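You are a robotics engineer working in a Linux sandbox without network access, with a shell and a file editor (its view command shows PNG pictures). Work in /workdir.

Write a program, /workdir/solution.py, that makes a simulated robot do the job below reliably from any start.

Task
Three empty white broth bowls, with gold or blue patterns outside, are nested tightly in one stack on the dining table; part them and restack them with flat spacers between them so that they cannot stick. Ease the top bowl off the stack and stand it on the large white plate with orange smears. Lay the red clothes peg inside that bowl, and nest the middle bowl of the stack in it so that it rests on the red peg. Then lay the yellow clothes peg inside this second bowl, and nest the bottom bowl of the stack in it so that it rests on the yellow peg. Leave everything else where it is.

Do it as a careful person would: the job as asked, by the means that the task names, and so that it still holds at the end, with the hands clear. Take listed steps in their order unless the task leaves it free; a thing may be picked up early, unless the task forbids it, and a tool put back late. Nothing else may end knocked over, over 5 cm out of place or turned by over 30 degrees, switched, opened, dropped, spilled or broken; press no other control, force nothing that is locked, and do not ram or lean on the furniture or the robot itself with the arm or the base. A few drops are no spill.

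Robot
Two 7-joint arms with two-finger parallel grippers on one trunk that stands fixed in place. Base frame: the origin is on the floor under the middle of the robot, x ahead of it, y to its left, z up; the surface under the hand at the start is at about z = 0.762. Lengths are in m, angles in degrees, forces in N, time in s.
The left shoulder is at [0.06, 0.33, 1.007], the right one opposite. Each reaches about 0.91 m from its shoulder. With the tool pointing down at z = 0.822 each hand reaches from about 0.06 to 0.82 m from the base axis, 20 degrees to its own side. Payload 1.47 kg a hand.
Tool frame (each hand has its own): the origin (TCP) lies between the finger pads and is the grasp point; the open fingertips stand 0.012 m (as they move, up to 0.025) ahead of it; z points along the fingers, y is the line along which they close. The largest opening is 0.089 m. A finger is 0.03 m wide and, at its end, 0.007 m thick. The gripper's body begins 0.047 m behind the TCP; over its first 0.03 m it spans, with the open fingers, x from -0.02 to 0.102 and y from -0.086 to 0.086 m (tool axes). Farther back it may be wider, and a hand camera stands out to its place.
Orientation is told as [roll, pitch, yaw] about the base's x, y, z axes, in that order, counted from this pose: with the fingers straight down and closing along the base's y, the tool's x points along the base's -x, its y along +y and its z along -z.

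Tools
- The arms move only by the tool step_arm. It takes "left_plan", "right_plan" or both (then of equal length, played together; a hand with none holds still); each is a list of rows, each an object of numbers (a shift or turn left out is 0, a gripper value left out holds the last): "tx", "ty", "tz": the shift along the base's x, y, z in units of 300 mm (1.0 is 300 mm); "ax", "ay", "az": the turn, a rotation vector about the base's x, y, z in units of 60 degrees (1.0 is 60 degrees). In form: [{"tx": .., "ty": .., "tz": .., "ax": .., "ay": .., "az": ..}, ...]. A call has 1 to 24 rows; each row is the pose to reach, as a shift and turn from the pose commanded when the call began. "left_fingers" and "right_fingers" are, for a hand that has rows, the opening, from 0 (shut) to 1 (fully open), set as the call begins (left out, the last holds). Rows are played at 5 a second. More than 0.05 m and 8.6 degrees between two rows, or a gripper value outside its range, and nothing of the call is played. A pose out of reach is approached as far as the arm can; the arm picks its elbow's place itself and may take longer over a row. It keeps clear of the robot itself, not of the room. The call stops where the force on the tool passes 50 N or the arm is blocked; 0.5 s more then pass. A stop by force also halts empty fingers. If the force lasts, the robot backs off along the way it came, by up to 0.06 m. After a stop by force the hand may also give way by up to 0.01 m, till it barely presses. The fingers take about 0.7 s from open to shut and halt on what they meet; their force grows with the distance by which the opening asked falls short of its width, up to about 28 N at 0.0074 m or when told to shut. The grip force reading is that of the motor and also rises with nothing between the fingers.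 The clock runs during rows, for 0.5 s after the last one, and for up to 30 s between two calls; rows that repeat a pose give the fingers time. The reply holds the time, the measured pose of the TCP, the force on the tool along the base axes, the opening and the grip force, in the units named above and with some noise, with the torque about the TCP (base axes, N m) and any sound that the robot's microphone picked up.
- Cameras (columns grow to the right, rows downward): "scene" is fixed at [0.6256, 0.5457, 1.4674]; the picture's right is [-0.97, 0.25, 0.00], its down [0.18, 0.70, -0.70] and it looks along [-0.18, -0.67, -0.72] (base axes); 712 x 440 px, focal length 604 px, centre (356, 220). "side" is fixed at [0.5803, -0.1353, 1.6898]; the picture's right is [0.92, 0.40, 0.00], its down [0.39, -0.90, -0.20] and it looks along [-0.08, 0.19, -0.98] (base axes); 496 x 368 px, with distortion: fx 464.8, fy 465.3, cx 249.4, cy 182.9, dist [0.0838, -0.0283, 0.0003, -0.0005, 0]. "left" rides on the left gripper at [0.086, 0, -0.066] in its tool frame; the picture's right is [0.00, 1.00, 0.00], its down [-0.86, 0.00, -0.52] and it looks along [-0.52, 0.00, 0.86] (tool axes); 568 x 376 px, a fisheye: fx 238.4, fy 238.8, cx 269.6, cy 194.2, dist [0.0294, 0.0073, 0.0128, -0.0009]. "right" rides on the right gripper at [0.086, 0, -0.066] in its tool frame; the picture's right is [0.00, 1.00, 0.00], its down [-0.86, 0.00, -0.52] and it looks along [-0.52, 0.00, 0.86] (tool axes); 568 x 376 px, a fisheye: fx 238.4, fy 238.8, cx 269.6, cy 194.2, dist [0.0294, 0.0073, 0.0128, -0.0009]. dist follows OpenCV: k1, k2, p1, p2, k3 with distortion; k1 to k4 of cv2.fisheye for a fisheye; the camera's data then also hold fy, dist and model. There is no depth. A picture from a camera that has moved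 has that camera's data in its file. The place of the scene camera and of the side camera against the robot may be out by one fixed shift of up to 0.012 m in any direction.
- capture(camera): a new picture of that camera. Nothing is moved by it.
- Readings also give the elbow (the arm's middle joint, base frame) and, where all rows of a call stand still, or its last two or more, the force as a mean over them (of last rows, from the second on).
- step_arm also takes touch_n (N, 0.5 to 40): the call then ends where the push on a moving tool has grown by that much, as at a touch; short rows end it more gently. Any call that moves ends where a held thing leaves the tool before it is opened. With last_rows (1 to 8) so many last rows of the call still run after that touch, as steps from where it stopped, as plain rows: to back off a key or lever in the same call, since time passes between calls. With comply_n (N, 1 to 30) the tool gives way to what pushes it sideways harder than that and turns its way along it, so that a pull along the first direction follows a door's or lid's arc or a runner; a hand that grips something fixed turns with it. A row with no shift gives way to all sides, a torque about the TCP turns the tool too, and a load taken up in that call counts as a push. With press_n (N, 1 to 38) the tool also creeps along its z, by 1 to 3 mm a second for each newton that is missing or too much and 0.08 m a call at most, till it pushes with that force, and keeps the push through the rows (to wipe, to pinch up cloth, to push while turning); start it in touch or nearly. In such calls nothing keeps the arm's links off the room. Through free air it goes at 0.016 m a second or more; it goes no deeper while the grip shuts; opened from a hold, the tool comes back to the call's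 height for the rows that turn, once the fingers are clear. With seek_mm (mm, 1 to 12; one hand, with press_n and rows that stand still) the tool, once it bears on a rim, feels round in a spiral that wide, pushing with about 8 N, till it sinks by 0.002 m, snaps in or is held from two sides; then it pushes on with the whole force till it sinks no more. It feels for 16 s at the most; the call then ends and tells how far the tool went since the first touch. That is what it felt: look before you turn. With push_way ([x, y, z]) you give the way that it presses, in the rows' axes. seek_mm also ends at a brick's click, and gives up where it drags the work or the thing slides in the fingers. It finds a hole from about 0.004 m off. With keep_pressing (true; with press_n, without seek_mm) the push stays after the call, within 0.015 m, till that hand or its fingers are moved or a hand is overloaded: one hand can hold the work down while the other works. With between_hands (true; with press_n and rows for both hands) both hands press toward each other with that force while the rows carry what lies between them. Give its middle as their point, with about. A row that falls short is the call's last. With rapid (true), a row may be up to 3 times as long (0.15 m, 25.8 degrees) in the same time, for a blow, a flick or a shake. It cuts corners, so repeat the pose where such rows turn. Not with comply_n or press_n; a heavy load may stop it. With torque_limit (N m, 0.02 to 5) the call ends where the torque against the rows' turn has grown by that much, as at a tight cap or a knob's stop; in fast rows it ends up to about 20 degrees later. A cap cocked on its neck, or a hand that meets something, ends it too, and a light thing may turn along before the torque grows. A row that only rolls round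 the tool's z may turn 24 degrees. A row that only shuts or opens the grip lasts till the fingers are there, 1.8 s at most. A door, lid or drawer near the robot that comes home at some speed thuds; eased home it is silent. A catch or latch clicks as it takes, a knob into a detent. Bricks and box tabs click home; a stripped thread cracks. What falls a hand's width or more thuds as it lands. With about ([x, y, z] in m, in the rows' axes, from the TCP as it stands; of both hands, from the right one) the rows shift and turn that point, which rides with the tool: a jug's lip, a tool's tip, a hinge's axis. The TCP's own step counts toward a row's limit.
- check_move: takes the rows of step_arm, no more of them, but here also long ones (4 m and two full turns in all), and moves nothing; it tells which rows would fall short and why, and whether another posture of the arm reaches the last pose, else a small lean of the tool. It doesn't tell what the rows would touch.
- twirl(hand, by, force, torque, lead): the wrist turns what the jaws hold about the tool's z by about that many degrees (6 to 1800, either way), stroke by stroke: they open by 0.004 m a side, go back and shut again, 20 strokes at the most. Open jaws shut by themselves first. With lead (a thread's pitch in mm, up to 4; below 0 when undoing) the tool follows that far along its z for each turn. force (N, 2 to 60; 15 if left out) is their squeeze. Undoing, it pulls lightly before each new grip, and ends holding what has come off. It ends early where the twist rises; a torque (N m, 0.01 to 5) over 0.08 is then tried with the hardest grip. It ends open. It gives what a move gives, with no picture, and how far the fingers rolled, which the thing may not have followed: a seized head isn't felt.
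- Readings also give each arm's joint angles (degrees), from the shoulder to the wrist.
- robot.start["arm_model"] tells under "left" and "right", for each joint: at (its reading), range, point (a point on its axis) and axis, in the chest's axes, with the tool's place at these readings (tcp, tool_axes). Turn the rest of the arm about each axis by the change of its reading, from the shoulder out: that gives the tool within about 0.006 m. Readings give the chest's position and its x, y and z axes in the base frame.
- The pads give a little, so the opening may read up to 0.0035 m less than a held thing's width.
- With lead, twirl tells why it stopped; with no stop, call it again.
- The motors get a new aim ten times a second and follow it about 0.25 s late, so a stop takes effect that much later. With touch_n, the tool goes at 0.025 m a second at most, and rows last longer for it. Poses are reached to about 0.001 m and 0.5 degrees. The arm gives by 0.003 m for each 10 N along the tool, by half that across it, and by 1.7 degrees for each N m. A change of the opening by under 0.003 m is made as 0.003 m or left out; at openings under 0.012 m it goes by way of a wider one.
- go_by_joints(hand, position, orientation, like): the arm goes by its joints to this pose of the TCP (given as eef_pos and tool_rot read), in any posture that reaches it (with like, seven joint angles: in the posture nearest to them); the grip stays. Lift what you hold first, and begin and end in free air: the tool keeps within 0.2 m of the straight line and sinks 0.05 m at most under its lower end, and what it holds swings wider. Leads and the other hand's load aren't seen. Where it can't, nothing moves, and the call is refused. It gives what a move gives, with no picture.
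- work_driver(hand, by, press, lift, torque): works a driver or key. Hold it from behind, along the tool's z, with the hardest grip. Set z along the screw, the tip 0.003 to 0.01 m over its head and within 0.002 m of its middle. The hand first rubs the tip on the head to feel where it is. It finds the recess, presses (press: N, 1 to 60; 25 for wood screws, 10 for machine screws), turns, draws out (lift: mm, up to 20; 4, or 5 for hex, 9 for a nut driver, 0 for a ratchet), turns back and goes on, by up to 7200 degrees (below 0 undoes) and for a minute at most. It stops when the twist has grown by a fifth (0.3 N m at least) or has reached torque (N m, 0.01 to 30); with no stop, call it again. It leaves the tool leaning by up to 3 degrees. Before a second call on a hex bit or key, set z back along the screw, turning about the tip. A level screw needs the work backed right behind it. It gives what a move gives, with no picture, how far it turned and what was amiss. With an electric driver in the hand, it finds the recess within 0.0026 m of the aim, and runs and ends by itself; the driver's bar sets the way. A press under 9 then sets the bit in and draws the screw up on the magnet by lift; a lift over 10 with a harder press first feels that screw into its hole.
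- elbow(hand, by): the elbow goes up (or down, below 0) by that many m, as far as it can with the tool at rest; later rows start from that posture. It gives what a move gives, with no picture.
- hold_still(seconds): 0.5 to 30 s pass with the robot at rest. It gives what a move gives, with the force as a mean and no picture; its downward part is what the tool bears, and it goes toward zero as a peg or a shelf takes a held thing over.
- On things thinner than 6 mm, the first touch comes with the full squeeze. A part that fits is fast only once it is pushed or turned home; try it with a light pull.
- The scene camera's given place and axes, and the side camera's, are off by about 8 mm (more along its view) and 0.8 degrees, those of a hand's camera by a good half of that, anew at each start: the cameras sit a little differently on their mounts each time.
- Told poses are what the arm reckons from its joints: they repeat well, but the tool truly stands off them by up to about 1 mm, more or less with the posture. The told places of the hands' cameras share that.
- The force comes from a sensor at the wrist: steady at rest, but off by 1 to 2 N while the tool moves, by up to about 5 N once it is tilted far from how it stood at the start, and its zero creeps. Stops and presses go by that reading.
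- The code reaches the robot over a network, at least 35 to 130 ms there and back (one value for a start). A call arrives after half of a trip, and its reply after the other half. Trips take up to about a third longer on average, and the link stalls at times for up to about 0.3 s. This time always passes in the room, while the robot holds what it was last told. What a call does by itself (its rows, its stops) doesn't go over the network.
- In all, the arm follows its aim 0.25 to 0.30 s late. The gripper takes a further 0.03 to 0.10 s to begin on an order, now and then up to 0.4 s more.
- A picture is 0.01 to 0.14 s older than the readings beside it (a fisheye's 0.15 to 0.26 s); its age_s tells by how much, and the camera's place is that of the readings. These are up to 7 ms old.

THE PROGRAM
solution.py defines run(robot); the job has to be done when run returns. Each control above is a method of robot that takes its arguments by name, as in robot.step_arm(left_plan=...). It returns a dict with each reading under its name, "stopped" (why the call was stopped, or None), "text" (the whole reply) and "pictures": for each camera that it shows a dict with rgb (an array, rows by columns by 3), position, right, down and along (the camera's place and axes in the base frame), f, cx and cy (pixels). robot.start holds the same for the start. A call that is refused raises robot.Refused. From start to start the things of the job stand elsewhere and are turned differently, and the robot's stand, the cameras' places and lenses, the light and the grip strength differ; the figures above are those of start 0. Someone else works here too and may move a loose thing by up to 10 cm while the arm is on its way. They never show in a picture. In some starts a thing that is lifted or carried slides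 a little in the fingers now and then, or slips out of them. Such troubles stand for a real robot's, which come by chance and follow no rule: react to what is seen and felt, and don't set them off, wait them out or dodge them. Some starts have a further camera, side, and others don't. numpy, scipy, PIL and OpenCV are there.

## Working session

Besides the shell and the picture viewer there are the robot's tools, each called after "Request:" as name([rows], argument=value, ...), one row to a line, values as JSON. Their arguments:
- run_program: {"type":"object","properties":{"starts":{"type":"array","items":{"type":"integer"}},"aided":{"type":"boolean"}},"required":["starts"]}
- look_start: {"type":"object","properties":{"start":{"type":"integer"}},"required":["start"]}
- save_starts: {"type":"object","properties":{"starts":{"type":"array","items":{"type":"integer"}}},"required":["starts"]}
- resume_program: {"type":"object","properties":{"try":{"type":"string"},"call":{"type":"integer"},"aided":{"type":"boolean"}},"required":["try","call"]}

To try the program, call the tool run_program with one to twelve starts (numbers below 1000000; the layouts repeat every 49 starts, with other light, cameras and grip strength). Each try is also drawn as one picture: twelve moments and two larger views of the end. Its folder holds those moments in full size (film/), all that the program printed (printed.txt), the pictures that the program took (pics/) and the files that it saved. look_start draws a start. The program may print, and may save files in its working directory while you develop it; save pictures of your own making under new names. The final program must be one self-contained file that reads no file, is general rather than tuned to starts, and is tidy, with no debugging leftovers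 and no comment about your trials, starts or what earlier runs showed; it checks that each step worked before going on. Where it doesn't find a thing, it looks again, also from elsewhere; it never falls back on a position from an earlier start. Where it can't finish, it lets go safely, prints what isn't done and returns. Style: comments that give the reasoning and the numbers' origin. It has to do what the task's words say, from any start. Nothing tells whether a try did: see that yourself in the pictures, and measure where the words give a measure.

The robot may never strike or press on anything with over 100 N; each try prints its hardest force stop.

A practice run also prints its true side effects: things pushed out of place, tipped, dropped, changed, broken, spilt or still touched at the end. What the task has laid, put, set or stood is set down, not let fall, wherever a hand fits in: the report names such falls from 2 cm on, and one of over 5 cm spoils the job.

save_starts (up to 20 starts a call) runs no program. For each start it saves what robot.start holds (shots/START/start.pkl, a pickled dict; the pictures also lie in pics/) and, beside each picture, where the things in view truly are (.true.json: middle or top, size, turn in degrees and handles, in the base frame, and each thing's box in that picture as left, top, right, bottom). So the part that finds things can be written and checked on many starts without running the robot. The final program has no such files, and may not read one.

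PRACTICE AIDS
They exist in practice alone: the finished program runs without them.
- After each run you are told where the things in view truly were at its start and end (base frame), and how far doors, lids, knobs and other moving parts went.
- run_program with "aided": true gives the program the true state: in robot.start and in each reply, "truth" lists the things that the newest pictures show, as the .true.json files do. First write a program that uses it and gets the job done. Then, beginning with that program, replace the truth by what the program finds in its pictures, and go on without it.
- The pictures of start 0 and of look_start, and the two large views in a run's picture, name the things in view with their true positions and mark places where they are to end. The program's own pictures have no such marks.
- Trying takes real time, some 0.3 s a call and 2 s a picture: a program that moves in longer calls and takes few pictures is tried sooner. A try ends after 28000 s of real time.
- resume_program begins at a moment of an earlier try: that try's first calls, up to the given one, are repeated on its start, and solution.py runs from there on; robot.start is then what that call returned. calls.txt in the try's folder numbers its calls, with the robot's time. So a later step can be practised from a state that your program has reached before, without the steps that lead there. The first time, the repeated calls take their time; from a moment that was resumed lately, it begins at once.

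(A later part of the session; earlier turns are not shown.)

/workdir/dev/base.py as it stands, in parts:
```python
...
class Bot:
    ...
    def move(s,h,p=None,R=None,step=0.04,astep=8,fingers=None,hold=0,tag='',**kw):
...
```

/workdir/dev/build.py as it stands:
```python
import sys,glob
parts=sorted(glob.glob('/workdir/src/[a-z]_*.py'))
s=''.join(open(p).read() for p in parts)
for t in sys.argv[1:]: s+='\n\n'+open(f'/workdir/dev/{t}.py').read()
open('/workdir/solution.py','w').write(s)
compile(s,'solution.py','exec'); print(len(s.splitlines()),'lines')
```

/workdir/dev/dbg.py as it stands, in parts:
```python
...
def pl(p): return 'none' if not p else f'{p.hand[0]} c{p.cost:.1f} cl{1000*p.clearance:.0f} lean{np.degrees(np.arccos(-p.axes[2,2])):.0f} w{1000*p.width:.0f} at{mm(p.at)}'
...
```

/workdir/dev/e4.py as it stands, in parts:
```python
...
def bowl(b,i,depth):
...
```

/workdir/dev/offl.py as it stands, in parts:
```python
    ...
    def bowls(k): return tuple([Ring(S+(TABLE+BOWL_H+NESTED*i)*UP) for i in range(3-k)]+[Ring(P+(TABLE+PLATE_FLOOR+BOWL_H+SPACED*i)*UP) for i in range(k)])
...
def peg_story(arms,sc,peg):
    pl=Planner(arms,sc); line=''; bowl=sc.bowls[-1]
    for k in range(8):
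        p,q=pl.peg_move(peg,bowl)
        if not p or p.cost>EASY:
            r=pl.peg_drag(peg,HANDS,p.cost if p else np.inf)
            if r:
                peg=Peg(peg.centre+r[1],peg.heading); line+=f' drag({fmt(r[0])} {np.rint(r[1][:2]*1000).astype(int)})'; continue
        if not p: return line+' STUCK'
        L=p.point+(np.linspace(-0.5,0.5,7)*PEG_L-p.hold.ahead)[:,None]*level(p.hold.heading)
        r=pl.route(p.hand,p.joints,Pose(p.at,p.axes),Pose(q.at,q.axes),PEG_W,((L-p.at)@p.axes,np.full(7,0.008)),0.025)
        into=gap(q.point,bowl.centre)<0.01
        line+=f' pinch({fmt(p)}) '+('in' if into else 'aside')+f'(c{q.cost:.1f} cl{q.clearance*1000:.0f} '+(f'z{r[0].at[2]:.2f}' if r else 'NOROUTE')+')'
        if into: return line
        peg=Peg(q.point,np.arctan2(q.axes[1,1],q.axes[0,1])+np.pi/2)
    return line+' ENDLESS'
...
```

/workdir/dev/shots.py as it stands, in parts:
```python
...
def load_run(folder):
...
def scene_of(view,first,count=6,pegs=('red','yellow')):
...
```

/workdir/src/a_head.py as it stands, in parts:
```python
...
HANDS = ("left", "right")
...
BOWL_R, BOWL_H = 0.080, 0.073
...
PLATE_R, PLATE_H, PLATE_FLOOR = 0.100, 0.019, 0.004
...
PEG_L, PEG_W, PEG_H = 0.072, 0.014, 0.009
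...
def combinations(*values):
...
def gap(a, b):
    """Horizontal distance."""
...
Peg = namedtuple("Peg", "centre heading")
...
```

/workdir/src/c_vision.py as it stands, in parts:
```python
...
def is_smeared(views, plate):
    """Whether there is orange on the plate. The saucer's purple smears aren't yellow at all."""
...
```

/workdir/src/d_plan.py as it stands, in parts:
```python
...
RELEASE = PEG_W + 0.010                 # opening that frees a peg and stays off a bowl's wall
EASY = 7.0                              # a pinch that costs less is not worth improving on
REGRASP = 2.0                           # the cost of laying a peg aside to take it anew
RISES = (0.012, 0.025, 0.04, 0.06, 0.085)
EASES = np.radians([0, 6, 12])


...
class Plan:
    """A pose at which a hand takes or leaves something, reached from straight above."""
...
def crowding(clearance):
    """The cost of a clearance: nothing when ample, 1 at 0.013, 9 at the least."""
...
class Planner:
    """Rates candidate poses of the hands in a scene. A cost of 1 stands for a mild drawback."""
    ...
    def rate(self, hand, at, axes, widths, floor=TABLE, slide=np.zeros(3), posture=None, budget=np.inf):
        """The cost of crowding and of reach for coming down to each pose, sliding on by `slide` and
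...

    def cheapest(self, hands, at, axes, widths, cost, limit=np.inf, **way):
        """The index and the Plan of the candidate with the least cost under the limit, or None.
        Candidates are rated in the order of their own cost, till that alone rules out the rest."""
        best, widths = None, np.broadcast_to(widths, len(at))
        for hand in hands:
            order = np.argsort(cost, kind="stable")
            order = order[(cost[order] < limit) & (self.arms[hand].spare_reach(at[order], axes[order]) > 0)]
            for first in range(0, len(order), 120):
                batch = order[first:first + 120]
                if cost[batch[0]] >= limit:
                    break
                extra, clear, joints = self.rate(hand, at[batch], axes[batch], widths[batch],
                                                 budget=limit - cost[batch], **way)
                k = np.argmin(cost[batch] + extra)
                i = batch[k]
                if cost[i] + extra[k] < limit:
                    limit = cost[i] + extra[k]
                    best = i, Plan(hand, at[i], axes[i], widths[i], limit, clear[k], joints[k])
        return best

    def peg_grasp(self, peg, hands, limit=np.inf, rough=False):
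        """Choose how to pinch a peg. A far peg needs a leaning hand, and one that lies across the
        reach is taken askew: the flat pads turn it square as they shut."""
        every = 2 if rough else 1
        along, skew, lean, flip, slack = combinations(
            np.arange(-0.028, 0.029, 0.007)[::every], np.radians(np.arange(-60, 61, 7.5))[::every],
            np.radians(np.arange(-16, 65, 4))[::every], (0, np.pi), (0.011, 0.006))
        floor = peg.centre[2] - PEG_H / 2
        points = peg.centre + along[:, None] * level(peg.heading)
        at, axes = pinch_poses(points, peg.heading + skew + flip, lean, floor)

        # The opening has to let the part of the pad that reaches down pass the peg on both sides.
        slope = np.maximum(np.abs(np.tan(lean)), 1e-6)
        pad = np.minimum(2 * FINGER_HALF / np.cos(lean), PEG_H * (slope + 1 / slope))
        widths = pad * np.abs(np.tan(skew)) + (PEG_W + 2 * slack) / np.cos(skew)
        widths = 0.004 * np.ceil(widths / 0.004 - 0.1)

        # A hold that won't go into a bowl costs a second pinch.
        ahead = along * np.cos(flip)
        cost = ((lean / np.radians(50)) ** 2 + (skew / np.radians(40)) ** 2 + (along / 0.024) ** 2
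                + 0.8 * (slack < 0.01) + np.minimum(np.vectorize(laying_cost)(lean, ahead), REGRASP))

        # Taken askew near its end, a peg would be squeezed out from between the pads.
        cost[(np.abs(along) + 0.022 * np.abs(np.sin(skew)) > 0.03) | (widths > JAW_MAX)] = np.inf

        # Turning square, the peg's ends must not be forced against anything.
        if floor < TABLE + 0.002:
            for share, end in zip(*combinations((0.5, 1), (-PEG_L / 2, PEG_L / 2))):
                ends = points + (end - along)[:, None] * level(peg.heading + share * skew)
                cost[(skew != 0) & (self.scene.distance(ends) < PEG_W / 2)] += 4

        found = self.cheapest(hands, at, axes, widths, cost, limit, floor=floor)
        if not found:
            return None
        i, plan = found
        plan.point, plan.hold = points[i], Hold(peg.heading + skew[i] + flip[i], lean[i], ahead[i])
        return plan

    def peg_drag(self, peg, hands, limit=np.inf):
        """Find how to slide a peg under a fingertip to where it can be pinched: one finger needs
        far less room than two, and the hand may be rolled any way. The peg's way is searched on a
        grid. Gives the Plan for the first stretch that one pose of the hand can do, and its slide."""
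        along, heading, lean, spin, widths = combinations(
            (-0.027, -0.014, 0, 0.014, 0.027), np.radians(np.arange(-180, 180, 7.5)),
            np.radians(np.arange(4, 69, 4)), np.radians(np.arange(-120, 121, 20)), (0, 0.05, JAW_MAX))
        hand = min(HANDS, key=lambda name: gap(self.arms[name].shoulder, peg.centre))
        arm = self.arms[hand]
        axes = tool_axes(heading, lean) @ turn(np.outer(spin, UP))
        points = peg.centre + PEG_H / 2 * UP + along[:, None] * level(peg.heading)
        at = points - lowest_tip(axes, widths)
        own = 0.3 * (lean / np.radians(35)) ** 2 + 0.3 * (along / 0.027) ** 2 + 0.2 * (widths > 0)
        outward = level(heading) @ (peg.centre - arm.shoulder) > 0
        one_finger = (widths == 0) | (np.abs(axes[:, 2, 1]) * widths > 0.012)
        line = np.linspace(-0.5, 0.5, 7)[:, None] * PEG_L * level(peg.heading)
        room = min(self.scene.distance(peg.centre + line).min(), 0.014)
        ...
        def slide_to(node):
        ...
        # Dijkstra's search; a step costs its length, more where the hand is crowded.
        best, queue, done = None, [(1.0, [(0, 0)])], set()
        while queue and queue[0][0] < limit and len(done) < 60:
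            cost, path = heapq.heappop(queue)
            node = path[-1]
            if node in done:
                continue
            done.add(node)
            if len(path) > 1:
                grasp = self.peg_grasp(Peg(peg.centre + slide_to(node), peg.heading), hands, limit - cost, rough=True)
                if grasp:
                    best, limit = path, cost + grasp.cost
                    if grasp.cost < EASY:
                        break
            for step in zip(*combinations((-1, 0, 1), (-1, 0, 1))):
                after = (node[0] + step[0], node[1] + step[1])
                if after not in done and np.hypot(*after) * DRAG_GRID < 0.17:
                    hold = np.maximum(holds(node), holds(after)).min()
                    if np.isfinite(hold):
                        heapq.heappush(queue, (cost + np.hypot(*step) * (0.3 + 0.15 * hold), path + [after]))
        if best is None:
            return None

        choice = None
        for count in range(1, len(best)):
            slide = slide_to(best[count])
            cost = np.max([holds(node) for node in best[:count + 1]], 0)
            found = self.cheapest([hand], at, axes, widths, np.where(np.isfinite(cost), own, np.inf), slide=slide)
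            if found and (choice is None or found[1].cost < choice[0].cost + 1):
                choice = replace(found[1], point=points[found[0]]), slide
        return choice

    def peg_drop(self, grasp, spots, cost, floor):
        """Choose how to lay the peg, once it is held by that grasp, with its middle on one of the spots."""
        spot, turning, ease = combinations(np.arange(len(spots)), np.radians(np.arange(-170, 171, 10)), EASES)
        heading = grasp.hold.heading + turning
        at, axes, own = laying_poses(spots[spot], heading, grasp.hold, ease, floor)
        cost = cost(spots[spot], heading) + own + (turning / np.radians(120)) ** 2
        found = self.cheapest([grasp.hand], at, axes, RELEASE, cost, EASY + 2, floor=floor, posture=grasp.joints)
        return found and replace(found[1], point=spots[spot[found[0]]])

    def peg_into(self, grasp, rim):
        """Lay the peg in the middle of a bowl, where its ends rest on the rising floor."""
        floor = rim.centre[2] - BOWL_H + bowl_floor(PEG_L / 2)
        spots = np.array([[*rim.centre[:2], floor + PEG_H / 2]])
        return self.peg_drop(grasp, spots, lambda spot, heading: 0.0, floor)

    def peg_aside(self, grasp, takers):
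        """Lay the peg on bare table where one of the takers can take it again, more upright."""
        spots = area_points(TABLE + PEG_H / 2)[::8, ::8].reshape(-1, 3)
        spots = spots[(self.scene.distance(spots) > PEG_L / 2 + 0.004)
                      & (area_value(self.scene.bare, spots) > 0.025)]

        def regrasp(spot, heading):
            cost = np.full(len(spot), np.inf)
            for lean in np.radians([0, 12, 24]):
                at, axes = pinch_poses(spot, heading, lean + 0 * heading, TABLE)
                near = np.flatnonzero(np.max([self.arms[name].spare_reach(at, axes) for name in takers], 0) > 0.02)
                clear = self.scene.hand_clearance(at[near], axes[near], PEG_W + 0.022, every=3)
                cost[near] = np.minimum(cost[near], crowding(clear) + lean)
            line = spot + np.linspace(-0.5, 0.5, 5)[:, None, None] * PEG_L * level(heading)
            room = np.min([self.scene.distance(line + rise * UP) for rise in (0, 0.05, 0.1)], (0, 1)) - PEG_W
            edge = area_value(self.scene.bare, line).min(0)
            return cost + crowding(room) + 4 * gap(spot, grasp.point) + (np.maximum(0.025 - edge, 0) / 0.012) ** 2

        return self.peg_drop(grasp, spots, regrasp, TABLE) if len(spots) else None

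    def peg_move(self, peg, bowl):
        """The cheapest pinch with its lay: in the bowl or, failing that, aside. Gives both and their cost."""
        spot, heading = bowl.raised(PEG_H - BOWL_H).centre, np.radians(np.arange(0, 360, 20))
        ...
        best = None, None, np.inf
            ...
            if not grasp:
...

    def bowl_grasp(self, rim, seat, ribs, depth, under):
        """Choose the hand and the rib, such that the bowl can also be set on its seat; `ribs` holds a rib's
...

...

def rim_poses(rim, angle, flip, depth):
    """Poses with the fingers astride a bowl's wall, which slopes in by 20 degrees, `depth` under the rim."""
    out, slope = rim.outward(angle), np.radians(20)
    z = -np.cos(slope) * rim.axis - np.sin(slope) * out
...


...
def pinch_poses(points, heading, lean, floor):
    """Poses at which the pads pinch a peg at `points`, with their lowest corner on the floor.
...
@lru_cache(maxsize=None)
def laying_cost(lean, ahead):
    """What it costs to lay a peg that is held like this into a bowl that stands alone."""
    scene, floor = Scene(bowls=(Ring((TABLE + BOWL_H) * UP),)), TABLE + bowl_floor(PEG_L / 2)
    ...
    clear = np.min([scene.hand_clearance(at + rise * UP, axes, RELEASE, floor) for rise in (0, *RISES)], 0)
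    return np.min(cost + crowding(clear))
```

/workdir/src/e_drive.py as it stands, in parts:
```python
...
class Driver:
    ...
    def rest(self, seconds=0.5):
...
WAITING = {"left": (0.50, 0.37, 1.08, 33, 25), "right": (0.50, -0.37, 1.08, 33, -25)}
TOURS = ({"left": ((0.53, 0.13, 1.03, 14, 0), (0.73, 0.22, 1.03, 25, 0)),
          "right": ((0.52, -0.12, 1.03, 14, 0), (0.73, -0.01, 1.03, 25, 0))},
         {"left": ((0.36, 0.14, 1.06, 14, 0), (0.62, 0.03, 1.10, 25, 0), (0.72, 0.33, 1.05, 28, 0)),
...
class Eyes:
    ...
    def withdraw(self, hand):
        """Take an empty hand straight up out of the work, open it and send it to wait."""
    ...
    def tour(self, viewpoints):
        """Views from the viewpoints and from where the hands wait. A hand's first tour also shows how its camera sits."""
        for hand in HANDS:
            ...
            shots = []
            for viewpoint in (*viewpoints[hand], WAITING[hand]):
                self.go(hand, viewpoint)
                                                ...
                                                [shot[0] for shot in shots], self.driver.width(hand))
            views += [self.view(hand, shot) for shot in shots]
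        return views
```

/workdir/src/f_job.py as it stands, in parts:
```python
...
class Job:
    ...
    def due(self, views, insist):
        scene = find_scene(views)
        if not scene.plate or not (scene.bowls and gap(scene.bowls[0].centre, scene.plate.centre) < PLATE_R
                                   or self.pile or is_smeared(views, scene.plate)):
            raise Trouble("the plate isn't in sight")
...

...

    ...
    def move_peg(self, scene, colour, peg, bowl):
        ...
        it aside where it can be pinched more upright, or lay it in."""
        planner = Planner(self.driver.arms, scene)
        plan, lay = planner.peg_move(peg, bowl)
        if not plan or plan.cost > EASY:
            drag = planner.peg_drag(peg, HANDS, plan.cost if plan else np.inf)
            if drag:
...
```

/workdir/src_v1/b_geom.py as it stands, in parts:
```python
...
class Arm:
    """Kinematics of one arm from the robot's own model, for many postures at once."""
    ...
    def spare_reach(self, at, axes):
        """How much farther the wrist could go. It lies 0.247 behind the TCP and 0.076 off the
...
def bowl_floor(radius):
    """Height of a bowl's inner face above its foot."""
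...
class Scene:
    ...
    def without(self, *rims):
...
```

```bash
cd /workdir && cp -r src src_v2 && python - <<'E'
import re
p='src/d_plan.py'; s=open(p).read()

s=s.replace('''EASES = np.radians([0, 6, 12])
''','''LEANS = np.radians(np.arange(-16, 65, 4))
EASES = np.radians([0, 4, 8, 12])
''')

old=s[s.index('    def cheapest(self, hands'):s.index('    def peg_grasp(')]
new='''    def cheapest(self, hand, at, axes, widths, cost, limit=np.inf, **way):
        """The index and the Plan of the candidate with the least cost under the limit, or None.
        Candidates are rated in the order of their own cost, till that alone rules out the rest."""
        best, widths, order = None, np.broadcast_to(widths, len(at)), np.argsort(cost, kind="stable")
        order = order[(cost[order] < limit) & (self.arms[hand].spare_reach(at[order], axes[order]) > 0)]
        for first in range(0, len(order), 120):
            batch = order[first:first + 120]
            if cost[batch[0]] >= limit:
                break
            extra, clear, joints = self.rate(hand, at[batch], axes[batch], widths[batch],
                                             budget=limit - cost[batch], **way)
            k = np.argmin(cost[batch] + extra)
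            i = batch[k]
            if cost[i] + extra[k] < limit:
                limit = cost[i] + extra[k]
                best = i, Plan(hand, at[i], axes[i], widths[i], limit, clear[k], joints[k])
        return best

'''
s=s.replace(old,new)

peg=s[s.index('    def peg_grasp('):s.index('    def bowl_grasp(')]
s=s.replace(peg,'')
peg=peg.replace('def peg_grasp(self, peg, hands, limit','def grasp(self, peg, hand, limit')
peg=peg.replace('np.radians(np.arange(-16, 65, 4))[::every]','LEANS[::every]')
peg=peg.replace('np.minimum(np.vectorize(laying_cost)(lean, ahead), REGRASP))','np.minimum(self.laying_cost(hand, lean, ahead), REGRASP))')
peg=peg.replace('self.cheapest(hands, at','self.cheapest(hand, at').replace('self.cheapest([hand], at','self.cheapest(hand, at').replace('self.cheapest([grasp.hand], at','self.cheapest(grasp.hand, at')
peg=peg.replace('def peg_drag(self, peg, hands, limit=np.inf)','def drag(self, peg, limit)')
peg=peg.replace('''        hand = min(HANDS, key=lambda name: gap(self.arms[name].shoulder, peg.centre))
''','''        hand = self.hands_near(peg)[0]
''')
peg=peg.replace('''            if len(path) > 1:
                grasp = self.peg_grasp(Peg(peg.centre + slide_to(node), peg.heading), hands, limit - cost, rough=True)
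                if grasp:
                    best, limit = path, cost + grasp.cost
                    if grasp.cost < EASY:
                        break
''','''            for taker in self.hands_near(peg) if len(path) > 1 else ():
                grasp = self.grasp(Peg(peg.centre + slide_to(node), peg.heading), taker, limit - cost, rough=True)
                if grasp:
                    best, limit = path, cost + grasp.cost
            if best is path and limit - cost < EASY:
                break
''')
peg=peg.replace('def peg_drop(','def lay(').replace('self.peg_drop(','self.lay(')
old=peg[peg.index('    def peg_into('):peg.index('    def peg_aside(')]
peg=peg.replace(old,'')
peg=peg.replace('''    def peg_aside(self, grasp, takers):
        """Lay the peg on bare table where one of the takers can take it again, more upright."""
''','''    def lay_aside(self, grasp):
        """Lay the peg on bare table where a hand that reaches the bowl can take it again, more upright."""
        takers = [self.arms[hand] for hand in HANDS if self.reach[hand][LEANS < np.radians(30)].min() < EASY]
''')
peg=peg.replace('np.max([self.arms[name].spare_reach(at, axes) for name in takers], 0)','np.max([arm.spare_reach(at, axes) for arm in takers], 0)')
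peg=peg.replace('if len(spots) else None','if takers and len(spots) else None')
old=peg[peg.index('    def peg_move('):]
peg=peg.replace(old,'''    def move(self, peg):
        """The cheapest pinch with its lay: in the bowl or, failing that, aside."""
        best, limit = (None, None), np.inf
        for hand in self.hands_near(peg):
            grasp = self.grasp(peg, hand, limit)
            if not grasp:
                continue
            lay = self.lay(grasp, self.spot[None], lambda spot, heading: 0.0, self.floor)
            if not lay or lay.cost > (3 if abs(grasp.hold.lean) > np.radians(26) else EASY):
                aside = self.lay_aside(grasp)
                lay = replace(aside, cost=aside.cost + REGRASP) if aside else lay
            if lay and grasp.cost + lay.cost < limit:
                best, limit = (grasp, lay), grasp.cost + lay.cost
        return best
''')
head='''

class PegPlanner(Planner):
    """Plans how a peg gets into the middle of a bowl, where its ends rest on the rising floor."""

    def __init__(self, arms, scene, bowl):
        super().__init__(arms, scene)
        self.floor = bowl.centre[2] - BOWL_H + bowl_floor(PEG_L / 2)
        self.spot = np.r_[bowl.centre[:2], self.floor + PEG_H / 2]

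        # The cost of getting there, by hand and lean: a far bowl is out of an upright hand's reach.
        lean, heading = combinations(LEANS, np.radians(np.arange(0, 360, 20)))
        poses, outside = pinch_poses(self.spot, heading, lean, self.floor), Planner(arms, scene.without(bowl))
        self.reach = {hand: outside.rate(hand, *poses, RELEASE, self.floor)[0].reshape(len(LEANS), -1).min(1)
                      for hand in HANDS}

    def hands_near(self, peg):
        return sorted(HANDS, key=lambda hand: gap(self.arms[hand].shoulder, peg.centre))

    def laying_cost(self, hand, lean, ahead):
        """What it costs to lay a peg that is held in each of these ways into the bowl."""
        reach = np.interp(lean[:, None] - np.outer(np.sign(lean), EASES), LEANS, np.minimum(self.reach[hand], 99))
        return np.min(reach + [fitting_costs(*hold) for hold in zip(lean, ahead)], 1)

'''
s=s.replace('self.cheapest([hand], at','self.cheapest(hand, at')
s=s.replace('''        return None


def rim_poses''','''        return None
'''+head+peg+'''

def rim_poses''')
s=s.replace('''def laying_cost(lean, ahead):
    """What it costs to lay a peg that is held like this into a bowl that stands alone."""''','''def fitting_costs(lean, ahead):
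    """For each of the EASES, the cost of fitting the hand into a bowl with a peg that it holds like this."""''')
s=s.replace('    return np.min(cost + crowding(clear))','    return cost + crowding(clear)')
open(p,'w').write(s)

p='src/f_job.py'; s=open(p).read()
s=s.replace('''        planner = Planner(self.driver.arms, scene)
        plan, lay = planner.peg_move(peg, bowl)''','''        planner = PegPlanner(self.driver.arms, scene, bowl)
        plan, lay = planner.move(peg)''')
s=s.replace('planner.peg_drag(peg, HANDS, plan.cost if plan else np.inf)','planner.drag(peg, plan.cost if plan else np.inf)')
s=s.replace('''        if not scene.plate or not (scene.bowls and gap(scene.bowls[0].centre, scene.plate.centre) < PLATE_R
                                   or self.pile or is_smeared(views, scene.plate)):''','''        if not scene.plate or not (self.stack or is_smeared(views, scene.plate)):''')
open(p,'w').write(s)

p='src/e_drive.py'; s=open(p).read()
s=s.replace('''TOURS = ({"left": ((0.53, 0.13, 1.03, 14, 0), (0.73, 0.22, 1.03, 25, 0)),
          "right": ((0.52, -0.12, 1.03, 14, 0), (0.73, -0.01, 1.03, 25, 0))},''','''TOURS = ({"left": ((0.53, 0.13, 1.03, 14, 0), (0.73, 0.22, 1.03, 25, 0), WAITING["left"]),
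          "right": ((0.52, -0.12, 1.03, 14, 0), (0.73, -0.01, 1.03, 25, 0), WAITING["right"])},''')
s=s.replace('''        """Views from the viewpoints and from where the hands wait. A hand's first tour also shows how its camera sits."""''','''        """Views from the viewpoints. A hand's first tour also shows how its camera sits."""''')
s=s.replace('''            for viewpoint in (*viewpoints[hand], WAITING[hand]):''','''            for viewpoint in viewpoints[hand]:''')
s=s.replace('''            views += [self.view(hand, shot) for shot in shots]
''','''            views += [self.view(hand, shot) for shot in shots]
            self.withdraw(hand)
''')
open(p,'w').write(s)

p='dev/offl.py'; s=open(p).read()
s=s.replace("pl=Planner(arms,sc); line=''; bowl=sc.bowls[-1]","line=''; bowl=sc.bowls[-1]; sc=replace(sc,bowls=tuple(b for b in sc.bowls if b is bowl or gap(b.centre,bowl.centre)>0.01)); pl=PegPlanner(arms,sc,bowl)").replace("pl.peg_move(peg,bowl)","pl.move(peg)").replace("pl.peg_drag(peg,HANDS,","pl.drag(peg,")
open(p,'w').write(s)
E
cat > /tmp/b.py <<'E'
import sys; sys.path.insert(0,'/workdir/dev')
from shots import *
D,view,n=load_run('runs/018_start22')
views,sc,P=scene_of(view,39,6,('yellow',))
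arms={h:Arm(D['start'],h) for h in HANDS}
peg=P['yellow']; bowl=max(sc.bowls,key=lambda r:r.centre[2]); pl=PegPlanner(arms,sc,bowl)
def fmt(p): return 'none' if p is None else f'{p.hand[0]} c{p.cost:.1f} cl{p.clearance*1000:.0f} l{np.degrees(np.arccos(-p.axes[2,2])):.0f} w{p.width*1000:.0f} {p.hold}'
print(pl.reach)
print(*map(fmt,pl.move(peg)))
E
python /tmp/b.py; (timeout 560 python dev/offl.py 0 1 2 3 4 5 6 7 8 9 10 11 12 13 14 15 16 17 18 19 20 21 22 23 > /tmp/o1.txt &  timeout 560 python dev/offl.py $(seq 24 48) > /tmp/o2.txt; wait); cat /tmp/o1.txt /tmp/o2.txt
```

```text
{'left': array([0.13, 1.57,  inf,  inf,  inf,  inf,  inf, 0.31, 0.  , 0.  , 0.  , 0.  , 0.  , 0.  , 0.  , 0.  , 0.  , 0.  , 0.  , 0.  , 0.  ]), 'right': array([0.09, 0.48,  inf,  inf,  inf,  inf,  inf, 0.  , 0.  , 0.  , 0.  , 0.  , 0.  , 0.  , 0.  , 0.  , 0.  , 0.  , 0.  , 0.  , 0.  ])}
l c0.3 cl18 l16 w36 Hold(heading=np.float64(5.496985733802237), lean=np.float64(0.2792526803190927), ahead=np.float64(0.007000000000000003)) l c0.4 cl15 l16 w24 None
0 R  pinch(l c2.7 cl17 l32 w72) in(c0.7 cl15 z0.89) | Y  pinch(r c0.2 cl24 l4 w40) in(c0.1 cl16 z0.91) 5s
1 R  pinch(l c5.4 cl17 l56 w48) aside(c4.7 cl18 z0.89) pinch(l c0.5 cl18 l16 w36) in(c0.4 cl16 z0.89) | Y  pinch(r c0.2 cl20 l8 w40) in(c0.1 cl16 z0.91) 6s
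2 R  pinch(l c1.1 cl18 l28 w44) in(c0.6 cl15 z0.89) | Y  pinch(r c0.2 cl20 l8 w40) in(c0.1 cl16 z0.91) 3s
3 R  pinch(l c1.0 cl15 l8 w40) in(c0.1 cl16 z0.88) | Y  pinch(l c1.0 cl16 l8 w36) in(c0.5 cl16 z0.91) 4s
4 R  drag(l c9.9 cl4 l52 w89 [  0 -15]) drag(l c10.1 cl4 l52 w0 [-45 -45]) drag(l c1.1 cl16 l44 w50 [-45 -30]) pinch(r c4.2 cl20 l44 w48) aside(c3.1 cl20 z0.83) pinch(r c0.3 cl18 l8 w36) in(c0.1 cl16 z0.89) | Y  pinch(r c0.2 cl20 l8 w40) in(c0.1 cl16 z0.91) 94s
5 R  drag(l c2.6 cl14 l60 w0 [  0 -30]) drag(l c7.9 cl5 l52 w0 [-30 -45]) drag(l c1.0 cl15 l36 w0 [-30 -15]) pinch(r c5.6 cl15 l48 w32) aside(c3.2 cl24 z0.83) pinch(r c0.3 cl23 l16 w36) in(c0.1 cl16 z0.89) | Y  pinch(r c0.6 cl18 l12 w48) in(c0.3 cl17 z0.91) 102s
6 R  pinch(l c3.5 cl10 l16 w36) in(c0.5 cl15 z0.89) | Y  pinch(l c0.1 cl18 l4 w36) in(c0.1 cl16 z0.91) 3s
7 R  pinch(l c2.9 cl16 l28 w52) in(c0.6 cl15 z0.89) | Y  pinch(l c0.5 cl18 l12 w40) in(c0.3 cl17 z0.91) 4s
8 R  pinch(l c2.0 cl15 l28 w40) in(c1.1 cl16 z0.89) | Y  pinch(r c0.2 cl20 l8 w40) in(c0.1 cl16 z0.91) 3s
9 R  pinch(r c4.3 cl15 l44 w60) aside(c3.2 cl19 z0.83) pinch(r c0.3 cl17 l8 w36) in(c0.1 cl16 z0.89) | Y  pinch(r c0.2 cl20 l8 w40) in(c0.1 cl16 z0.91) 9s
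10 R  drag(l c1.0 cl17 l52 w0 [-30  30]) pinch(l c5.6 cl14 l60 w36) aside(c7.3 cl24 z0.91) pinch(l c0.7 cl17 l16 w36) in(c0.5 cl15 z0.89) | Y  pinch(l c0.2 cl20 l8 w40) in(c0.1 cl16 z0.91) 20s
11 R  drag(l c0.5 cl18 l28 w89 [ 15 -15]) pinch(l c6.2 cl10 l40 w40) aside(c3.7 cl23 z0.83) pinch(r c0.2 cl24 l4 w36) in(c0.1 cl16 z0.88) | Y  pinch(r c0.2 cl24 l4 w40) in(c0.1 cl16 z0.91) 33s
12 R  pinch(r c5.3 cl14 l48 w72) aside(c3.0 cl22 z0.83) pinch(r c0.3 cl17 l8 w36) in(c0.1 cl16 z0.89) | Y  pinch(r c0.5 cl19 l8 w52) in(c0.1 cl16 z0.91) 7s
13 R  pinch(l c3.3 cl11 l12 w28) in(c0.0 cl17 z0.88) | Y  pinch(r c0.2 cl24 l4 w40) in(c0.1 cl16 z0.91) 3s
14 R  drag(l c0.7 cl22 l52 w0 [15 15]) pinch(l c3.9 cl17 l40 w48) in(c1.9 cl13 z0.90) | Y  pinch(l c0.1 cl18 l4 w36) in(c0.1 cl16 z0.91) 20s
15 R  pinch(l c1.8 cl20 l24 w64) in(c0.3 cl15 z0.90) | Y  pinch(l c0.2 cl19 l12 w36) in(c0.1 cl17 z0.91) 3s
16 R  drag(l c1.5 cl16 l56 w50 [  0 -30]) drag(l c2.5 cl19 l64 w89 [  0 -15]) drag(l c2.4 cl14 l40 w89 [-15 -60]) pinch(l c6.6 cl11 l48 w52) aside(c3.8 cl22 z0.83) pinch(l c1.1 cl19 l28 w36) in(c0.8 cl14 z0.89) | Y  pinch(l c0.2 cl20 l8 w40) in(c0.1 cl16 z0.91) 95s
17 R  pinch(l c3.8 cl17 l44 w52) aside(c3.4 cl14 z0.81) pinch(l c1.0 cl23 l24 w52) in(c0.3 cl17 z0.90) | Y  pinch(l c0.2 cl20 l4 w36) in(c0.1 cl16 z0.91) 8s
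18 R  pinch(l c1.7 cl16 l32 w40) in(c0.7 cl15 z0.90) | Y  pinch(l c0.2 cl19 l12 w36) in(c0.1 cl17 z0.91) 3s
19 R  drag(l c0.6 cl17 l40 w0 [-15  15]) pinch(l c6.8 cl13 l60 w60) aside(c5.5 cl21 z0.90) pinch(l c0.5 cl17 l12 w36) in(c0.3 cl17 z0.89) | Y  pinch(l c0.2 cl20 l8 w40) in(c0.1 cl16 z0.91) 19s
20 R  drag(l c4.0 cl11 l44 w89 [  0 -15]) drag(l c4.2 cl10 l56 w89 [-15 -45]) drag(l c0.6 cl16 l40 w0 [-15 -30]) pinch(l c5.4 cl9 l32 w48) in(c1.1 cl16 z0.89) | Y  pinch(l c0.2 cl17 l4 w36) in(c0.1 cl16 z0.91) 57s
21 R  pinch(l c6.2 cl11 l24 w28) in(c5.1 cl9 z0.89) | Y  pinch(r c0.2 cl20 l8 w40) in(c0.1 cl16 z0.91) 4s
22 R  drag(l c0.3 cl22 l32 w0 [ 0 15]) pinch(l c5.5 cl16 l48 w56) aside(c4.1 cl18 z0.89) pinch(l c0.7 cl15 l12 w40) in(c0.3 cl15 z0.88) | Y  pinch(r c0.2 cl23 l12 w36) in(c1.1 cl17 z0.91) 21s
23 R  pinch(l c5.2 cl12 l60 w40) aside(c8.4 cl13 z0.86) pinch(r c0.8 cl24 l24 w44) in(c0.3 cl17 z0.89) | Y  pinch(l c0.2 cl19 l12 w36) in(c0.1 cl17 z0.91) 7s
24 R  pinch(l c4.0 cl22 l56 w56) aside(c4.9 cl21 z0.89) pinch(l c0.5 cl17 l16 w36) in(c0.4 cl16 z0.89) | Y  pinch(r c0.2 cl20 l8 w40) in(c0.1 cl16 z0.91) 8s
25 R  drag(l c5.1 cl9 l40 w89 [  0 -15]) drag(l c4.0 cl9 l52 w0 [-15 -30]) drag(l c1.6 cl15 l48 w50 [-15 -45]) pinch(r c4.1 cl16 l44 w52) aside(c3.1 cl18 z0.83) pinch(r c0.5 cl19 l20 w36) in(c0.4 cl16 z0.89) | Y  pinch(l c0.2 cl19 l8 w40) in(c0.1 cl16 z0.91) 87s
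26 R  drag(l c0.6 cl24 l40 w0 [ 0 15]) pinch(l c5.8 cl15 l60 w44) aside(c4.7 cl23 z0.88) pinch(r c0.4 cl24 l12 w48) in(c0.1 cl17 z0.88) | Y  pinch(r c0.2 cl24 l4 w40) in(c0.1 cl16 z0.91) 25s
27 R  drag(l c2.9 cl14 l60 w0 [-15  15]) drag(l c2.5 cl13 l64 w0 [-15   0]) drag(l c2.2 cl16 l64 w0 [  0 -15]) drag(l c4.9 cl11 l64 w89 [  0 -15]) drag(l c5.0 cl9 l56 w89 [-45 -60]) drag(l c0.4 cl18 l40 w0 [-15 -15]) pinch(r c6.9 cl15 l44 w56) aside(c3.1 cl18 z0.83) pinch(r c0.3 cl18 l8 w36) in(c0.1 cl16 z0.89) | Y  pinch(l c0.1 cl18 l4 w36) in(c0.1 cl16 z0.91) 173s
28 R  pinch(l c1.8 cl17 l28 w56) in(c0.8 cl14 z0.89) | Y  pinch(r c3.9 cl11 l12 w36) in(c0.7 cl15 z0.91) 4s
29 R  pinch(l c4.8 cl16 l56 w36) aside(c5.7 cl17 z0.91) pinch(l c0.6 cl20 l12 w40) in(c0.3 cl16 z0.89) | Y  pinch(l c0.2 cl20 l8 w40) in(c0.1 cl16 z0.91) 7s
30 R  drag(l c0.7 cl17 l40 w0 [-15 -30]) pinch(l c6.1 cl14 l48 w56) aside(c4.7 cl18 z0.89) pinch(l c0.5 cl18 l16 w36) in(c0.4 cl16 z0.89) | Y  pinch(r c0.2 cl20 l8 w40) in(c0.1 cl16 z0.91) 27s
31 R  pinch(l c6.8 cl7 l24 w64) in(c0.3 cl15 z0.89) | Y  pinch(r c0.2 cl24 l4 w40) in(c0.1 cl16 z0.91) 4s
32 R  drag(l c1.4 cl20 l56 w0 [ 0 30]) pinch(l c6.2 cl13 l64 w36) aside(c6.1 cl14 z0.90) pinch(l c0.5 cl17 l12 w36) in(c0.3 cl17 z0.89) | Y  pinch(r c0.2 cl20 l8 w40) in(c0.1 cl16 z0.91) 16s
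33 R  pinch(l c5.0 cl14 l28 w28) aside(c2.4 cl24 z0.81) pinch(l c0.5 cl19 l20 w36) in(c0.4 cl16 z0.89) | Y  pinch(l c0.2 cl20 l8 w40) in(c0.1 cl16 z0.91) 6s
34 R  pinch(l c2.4 cl12 l20 w60) in(c0.4 cl16 z0.89) | Y  pinch(l c0.2 cl20 l4 w40) in(c0.1 cl16 z0.91) 3s
35 R  drag(l c0.6 cl17 l44 w0 [-15  15]) pinch(l c6.4 cl14 l60 w56) aside(c10.8 cl22 z0.91) pinch(l c0.5 cl17 l12 w36) in(c0.3 cl16 z0.89) | Y  pinch(l c0.1 cl24 l4 w36) in(c0.1 cl16 z0.91) 15s
36 R  pinch(l c0.8 cl16 l20 w40) in(c0.4 cl16 z0.89) | Y  pinch(l c0.2 cl20 l8 w40) in(c0.1 cl16 z0.91) 3s
37 R  pinch(r c3.7 cl18 l48 w40) aside(c2.3 cl18 z0.81) pinch(l c1.0 cl18 l12 w60) in(c0.0 cl17 z0.88) | Y  pinch(r c0.2 cl24 l4 w36) in(c0.1 cl16 z0.91) 11s
38 R  drag(l c5.2 cl9 l44 w89 [  0 -60]) pinch(l c5.9 cl11 l52 w32) aside(c5.2 cl18 z0.89) pinch(l c0.6 cl20 l12 w40) in(c0.3 cl16 z0.89) | Y  pinch(l c0.2 cl20 l8 w40) in(c0.1 cl16 z0.91) 23s
39 R  drag(l c2.5 cl14 l44 w89 [  0 -30]) drag(l c1.6 cl14 l48 w89 [-15 -45]) drag(l c0.6 cl19 l36 w50 [-30 -30]) pinch(l c5.4 cl8 l24 w56) in(c0.3 cl15 z0.89) | Y  pinch(l c0.2 cl20 l8 w40) in(c0.1 cl16 z0.91) 93s
40 R  pinch(l c3.7 cl16 l56 w44) aside(c4.8 cl23 z0.88) pinch(l c0.9 cl16 l20 w36) in(c0.5 cl15 z0.89) | Y  pinch(l c0.2 cl19 l12 w36) in(c0.1 cl17 z0.91) 6s
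41 R  pinch(l c0.4 cl21 l8 w40) in(c0.3 cl17 z0.89) | Y  pinch(l c1.1 cl16 l12 w60) in(c0.3 cl17 z0.91) 3s
42 R  pinch(l c3.5 cl10 l16 w36) in(c0.5 cl15 z0.89) | Y  pinch(l c4.8 cl14 l8 w28) in(c3.7 cl9 z0.91) 5s
```

```bash
cd /workdir && python - <<'E'
p='src/d_plan.py'; s=open(p).read()
s=s.replace("RELEASE, cost, EASY + 2, floor=floor","RELEASE, cost, 2 * EASY, floor=floor")
open(p,'w').write(s)
E
python dev/build.py dbg
```

```text
1787 lines
```

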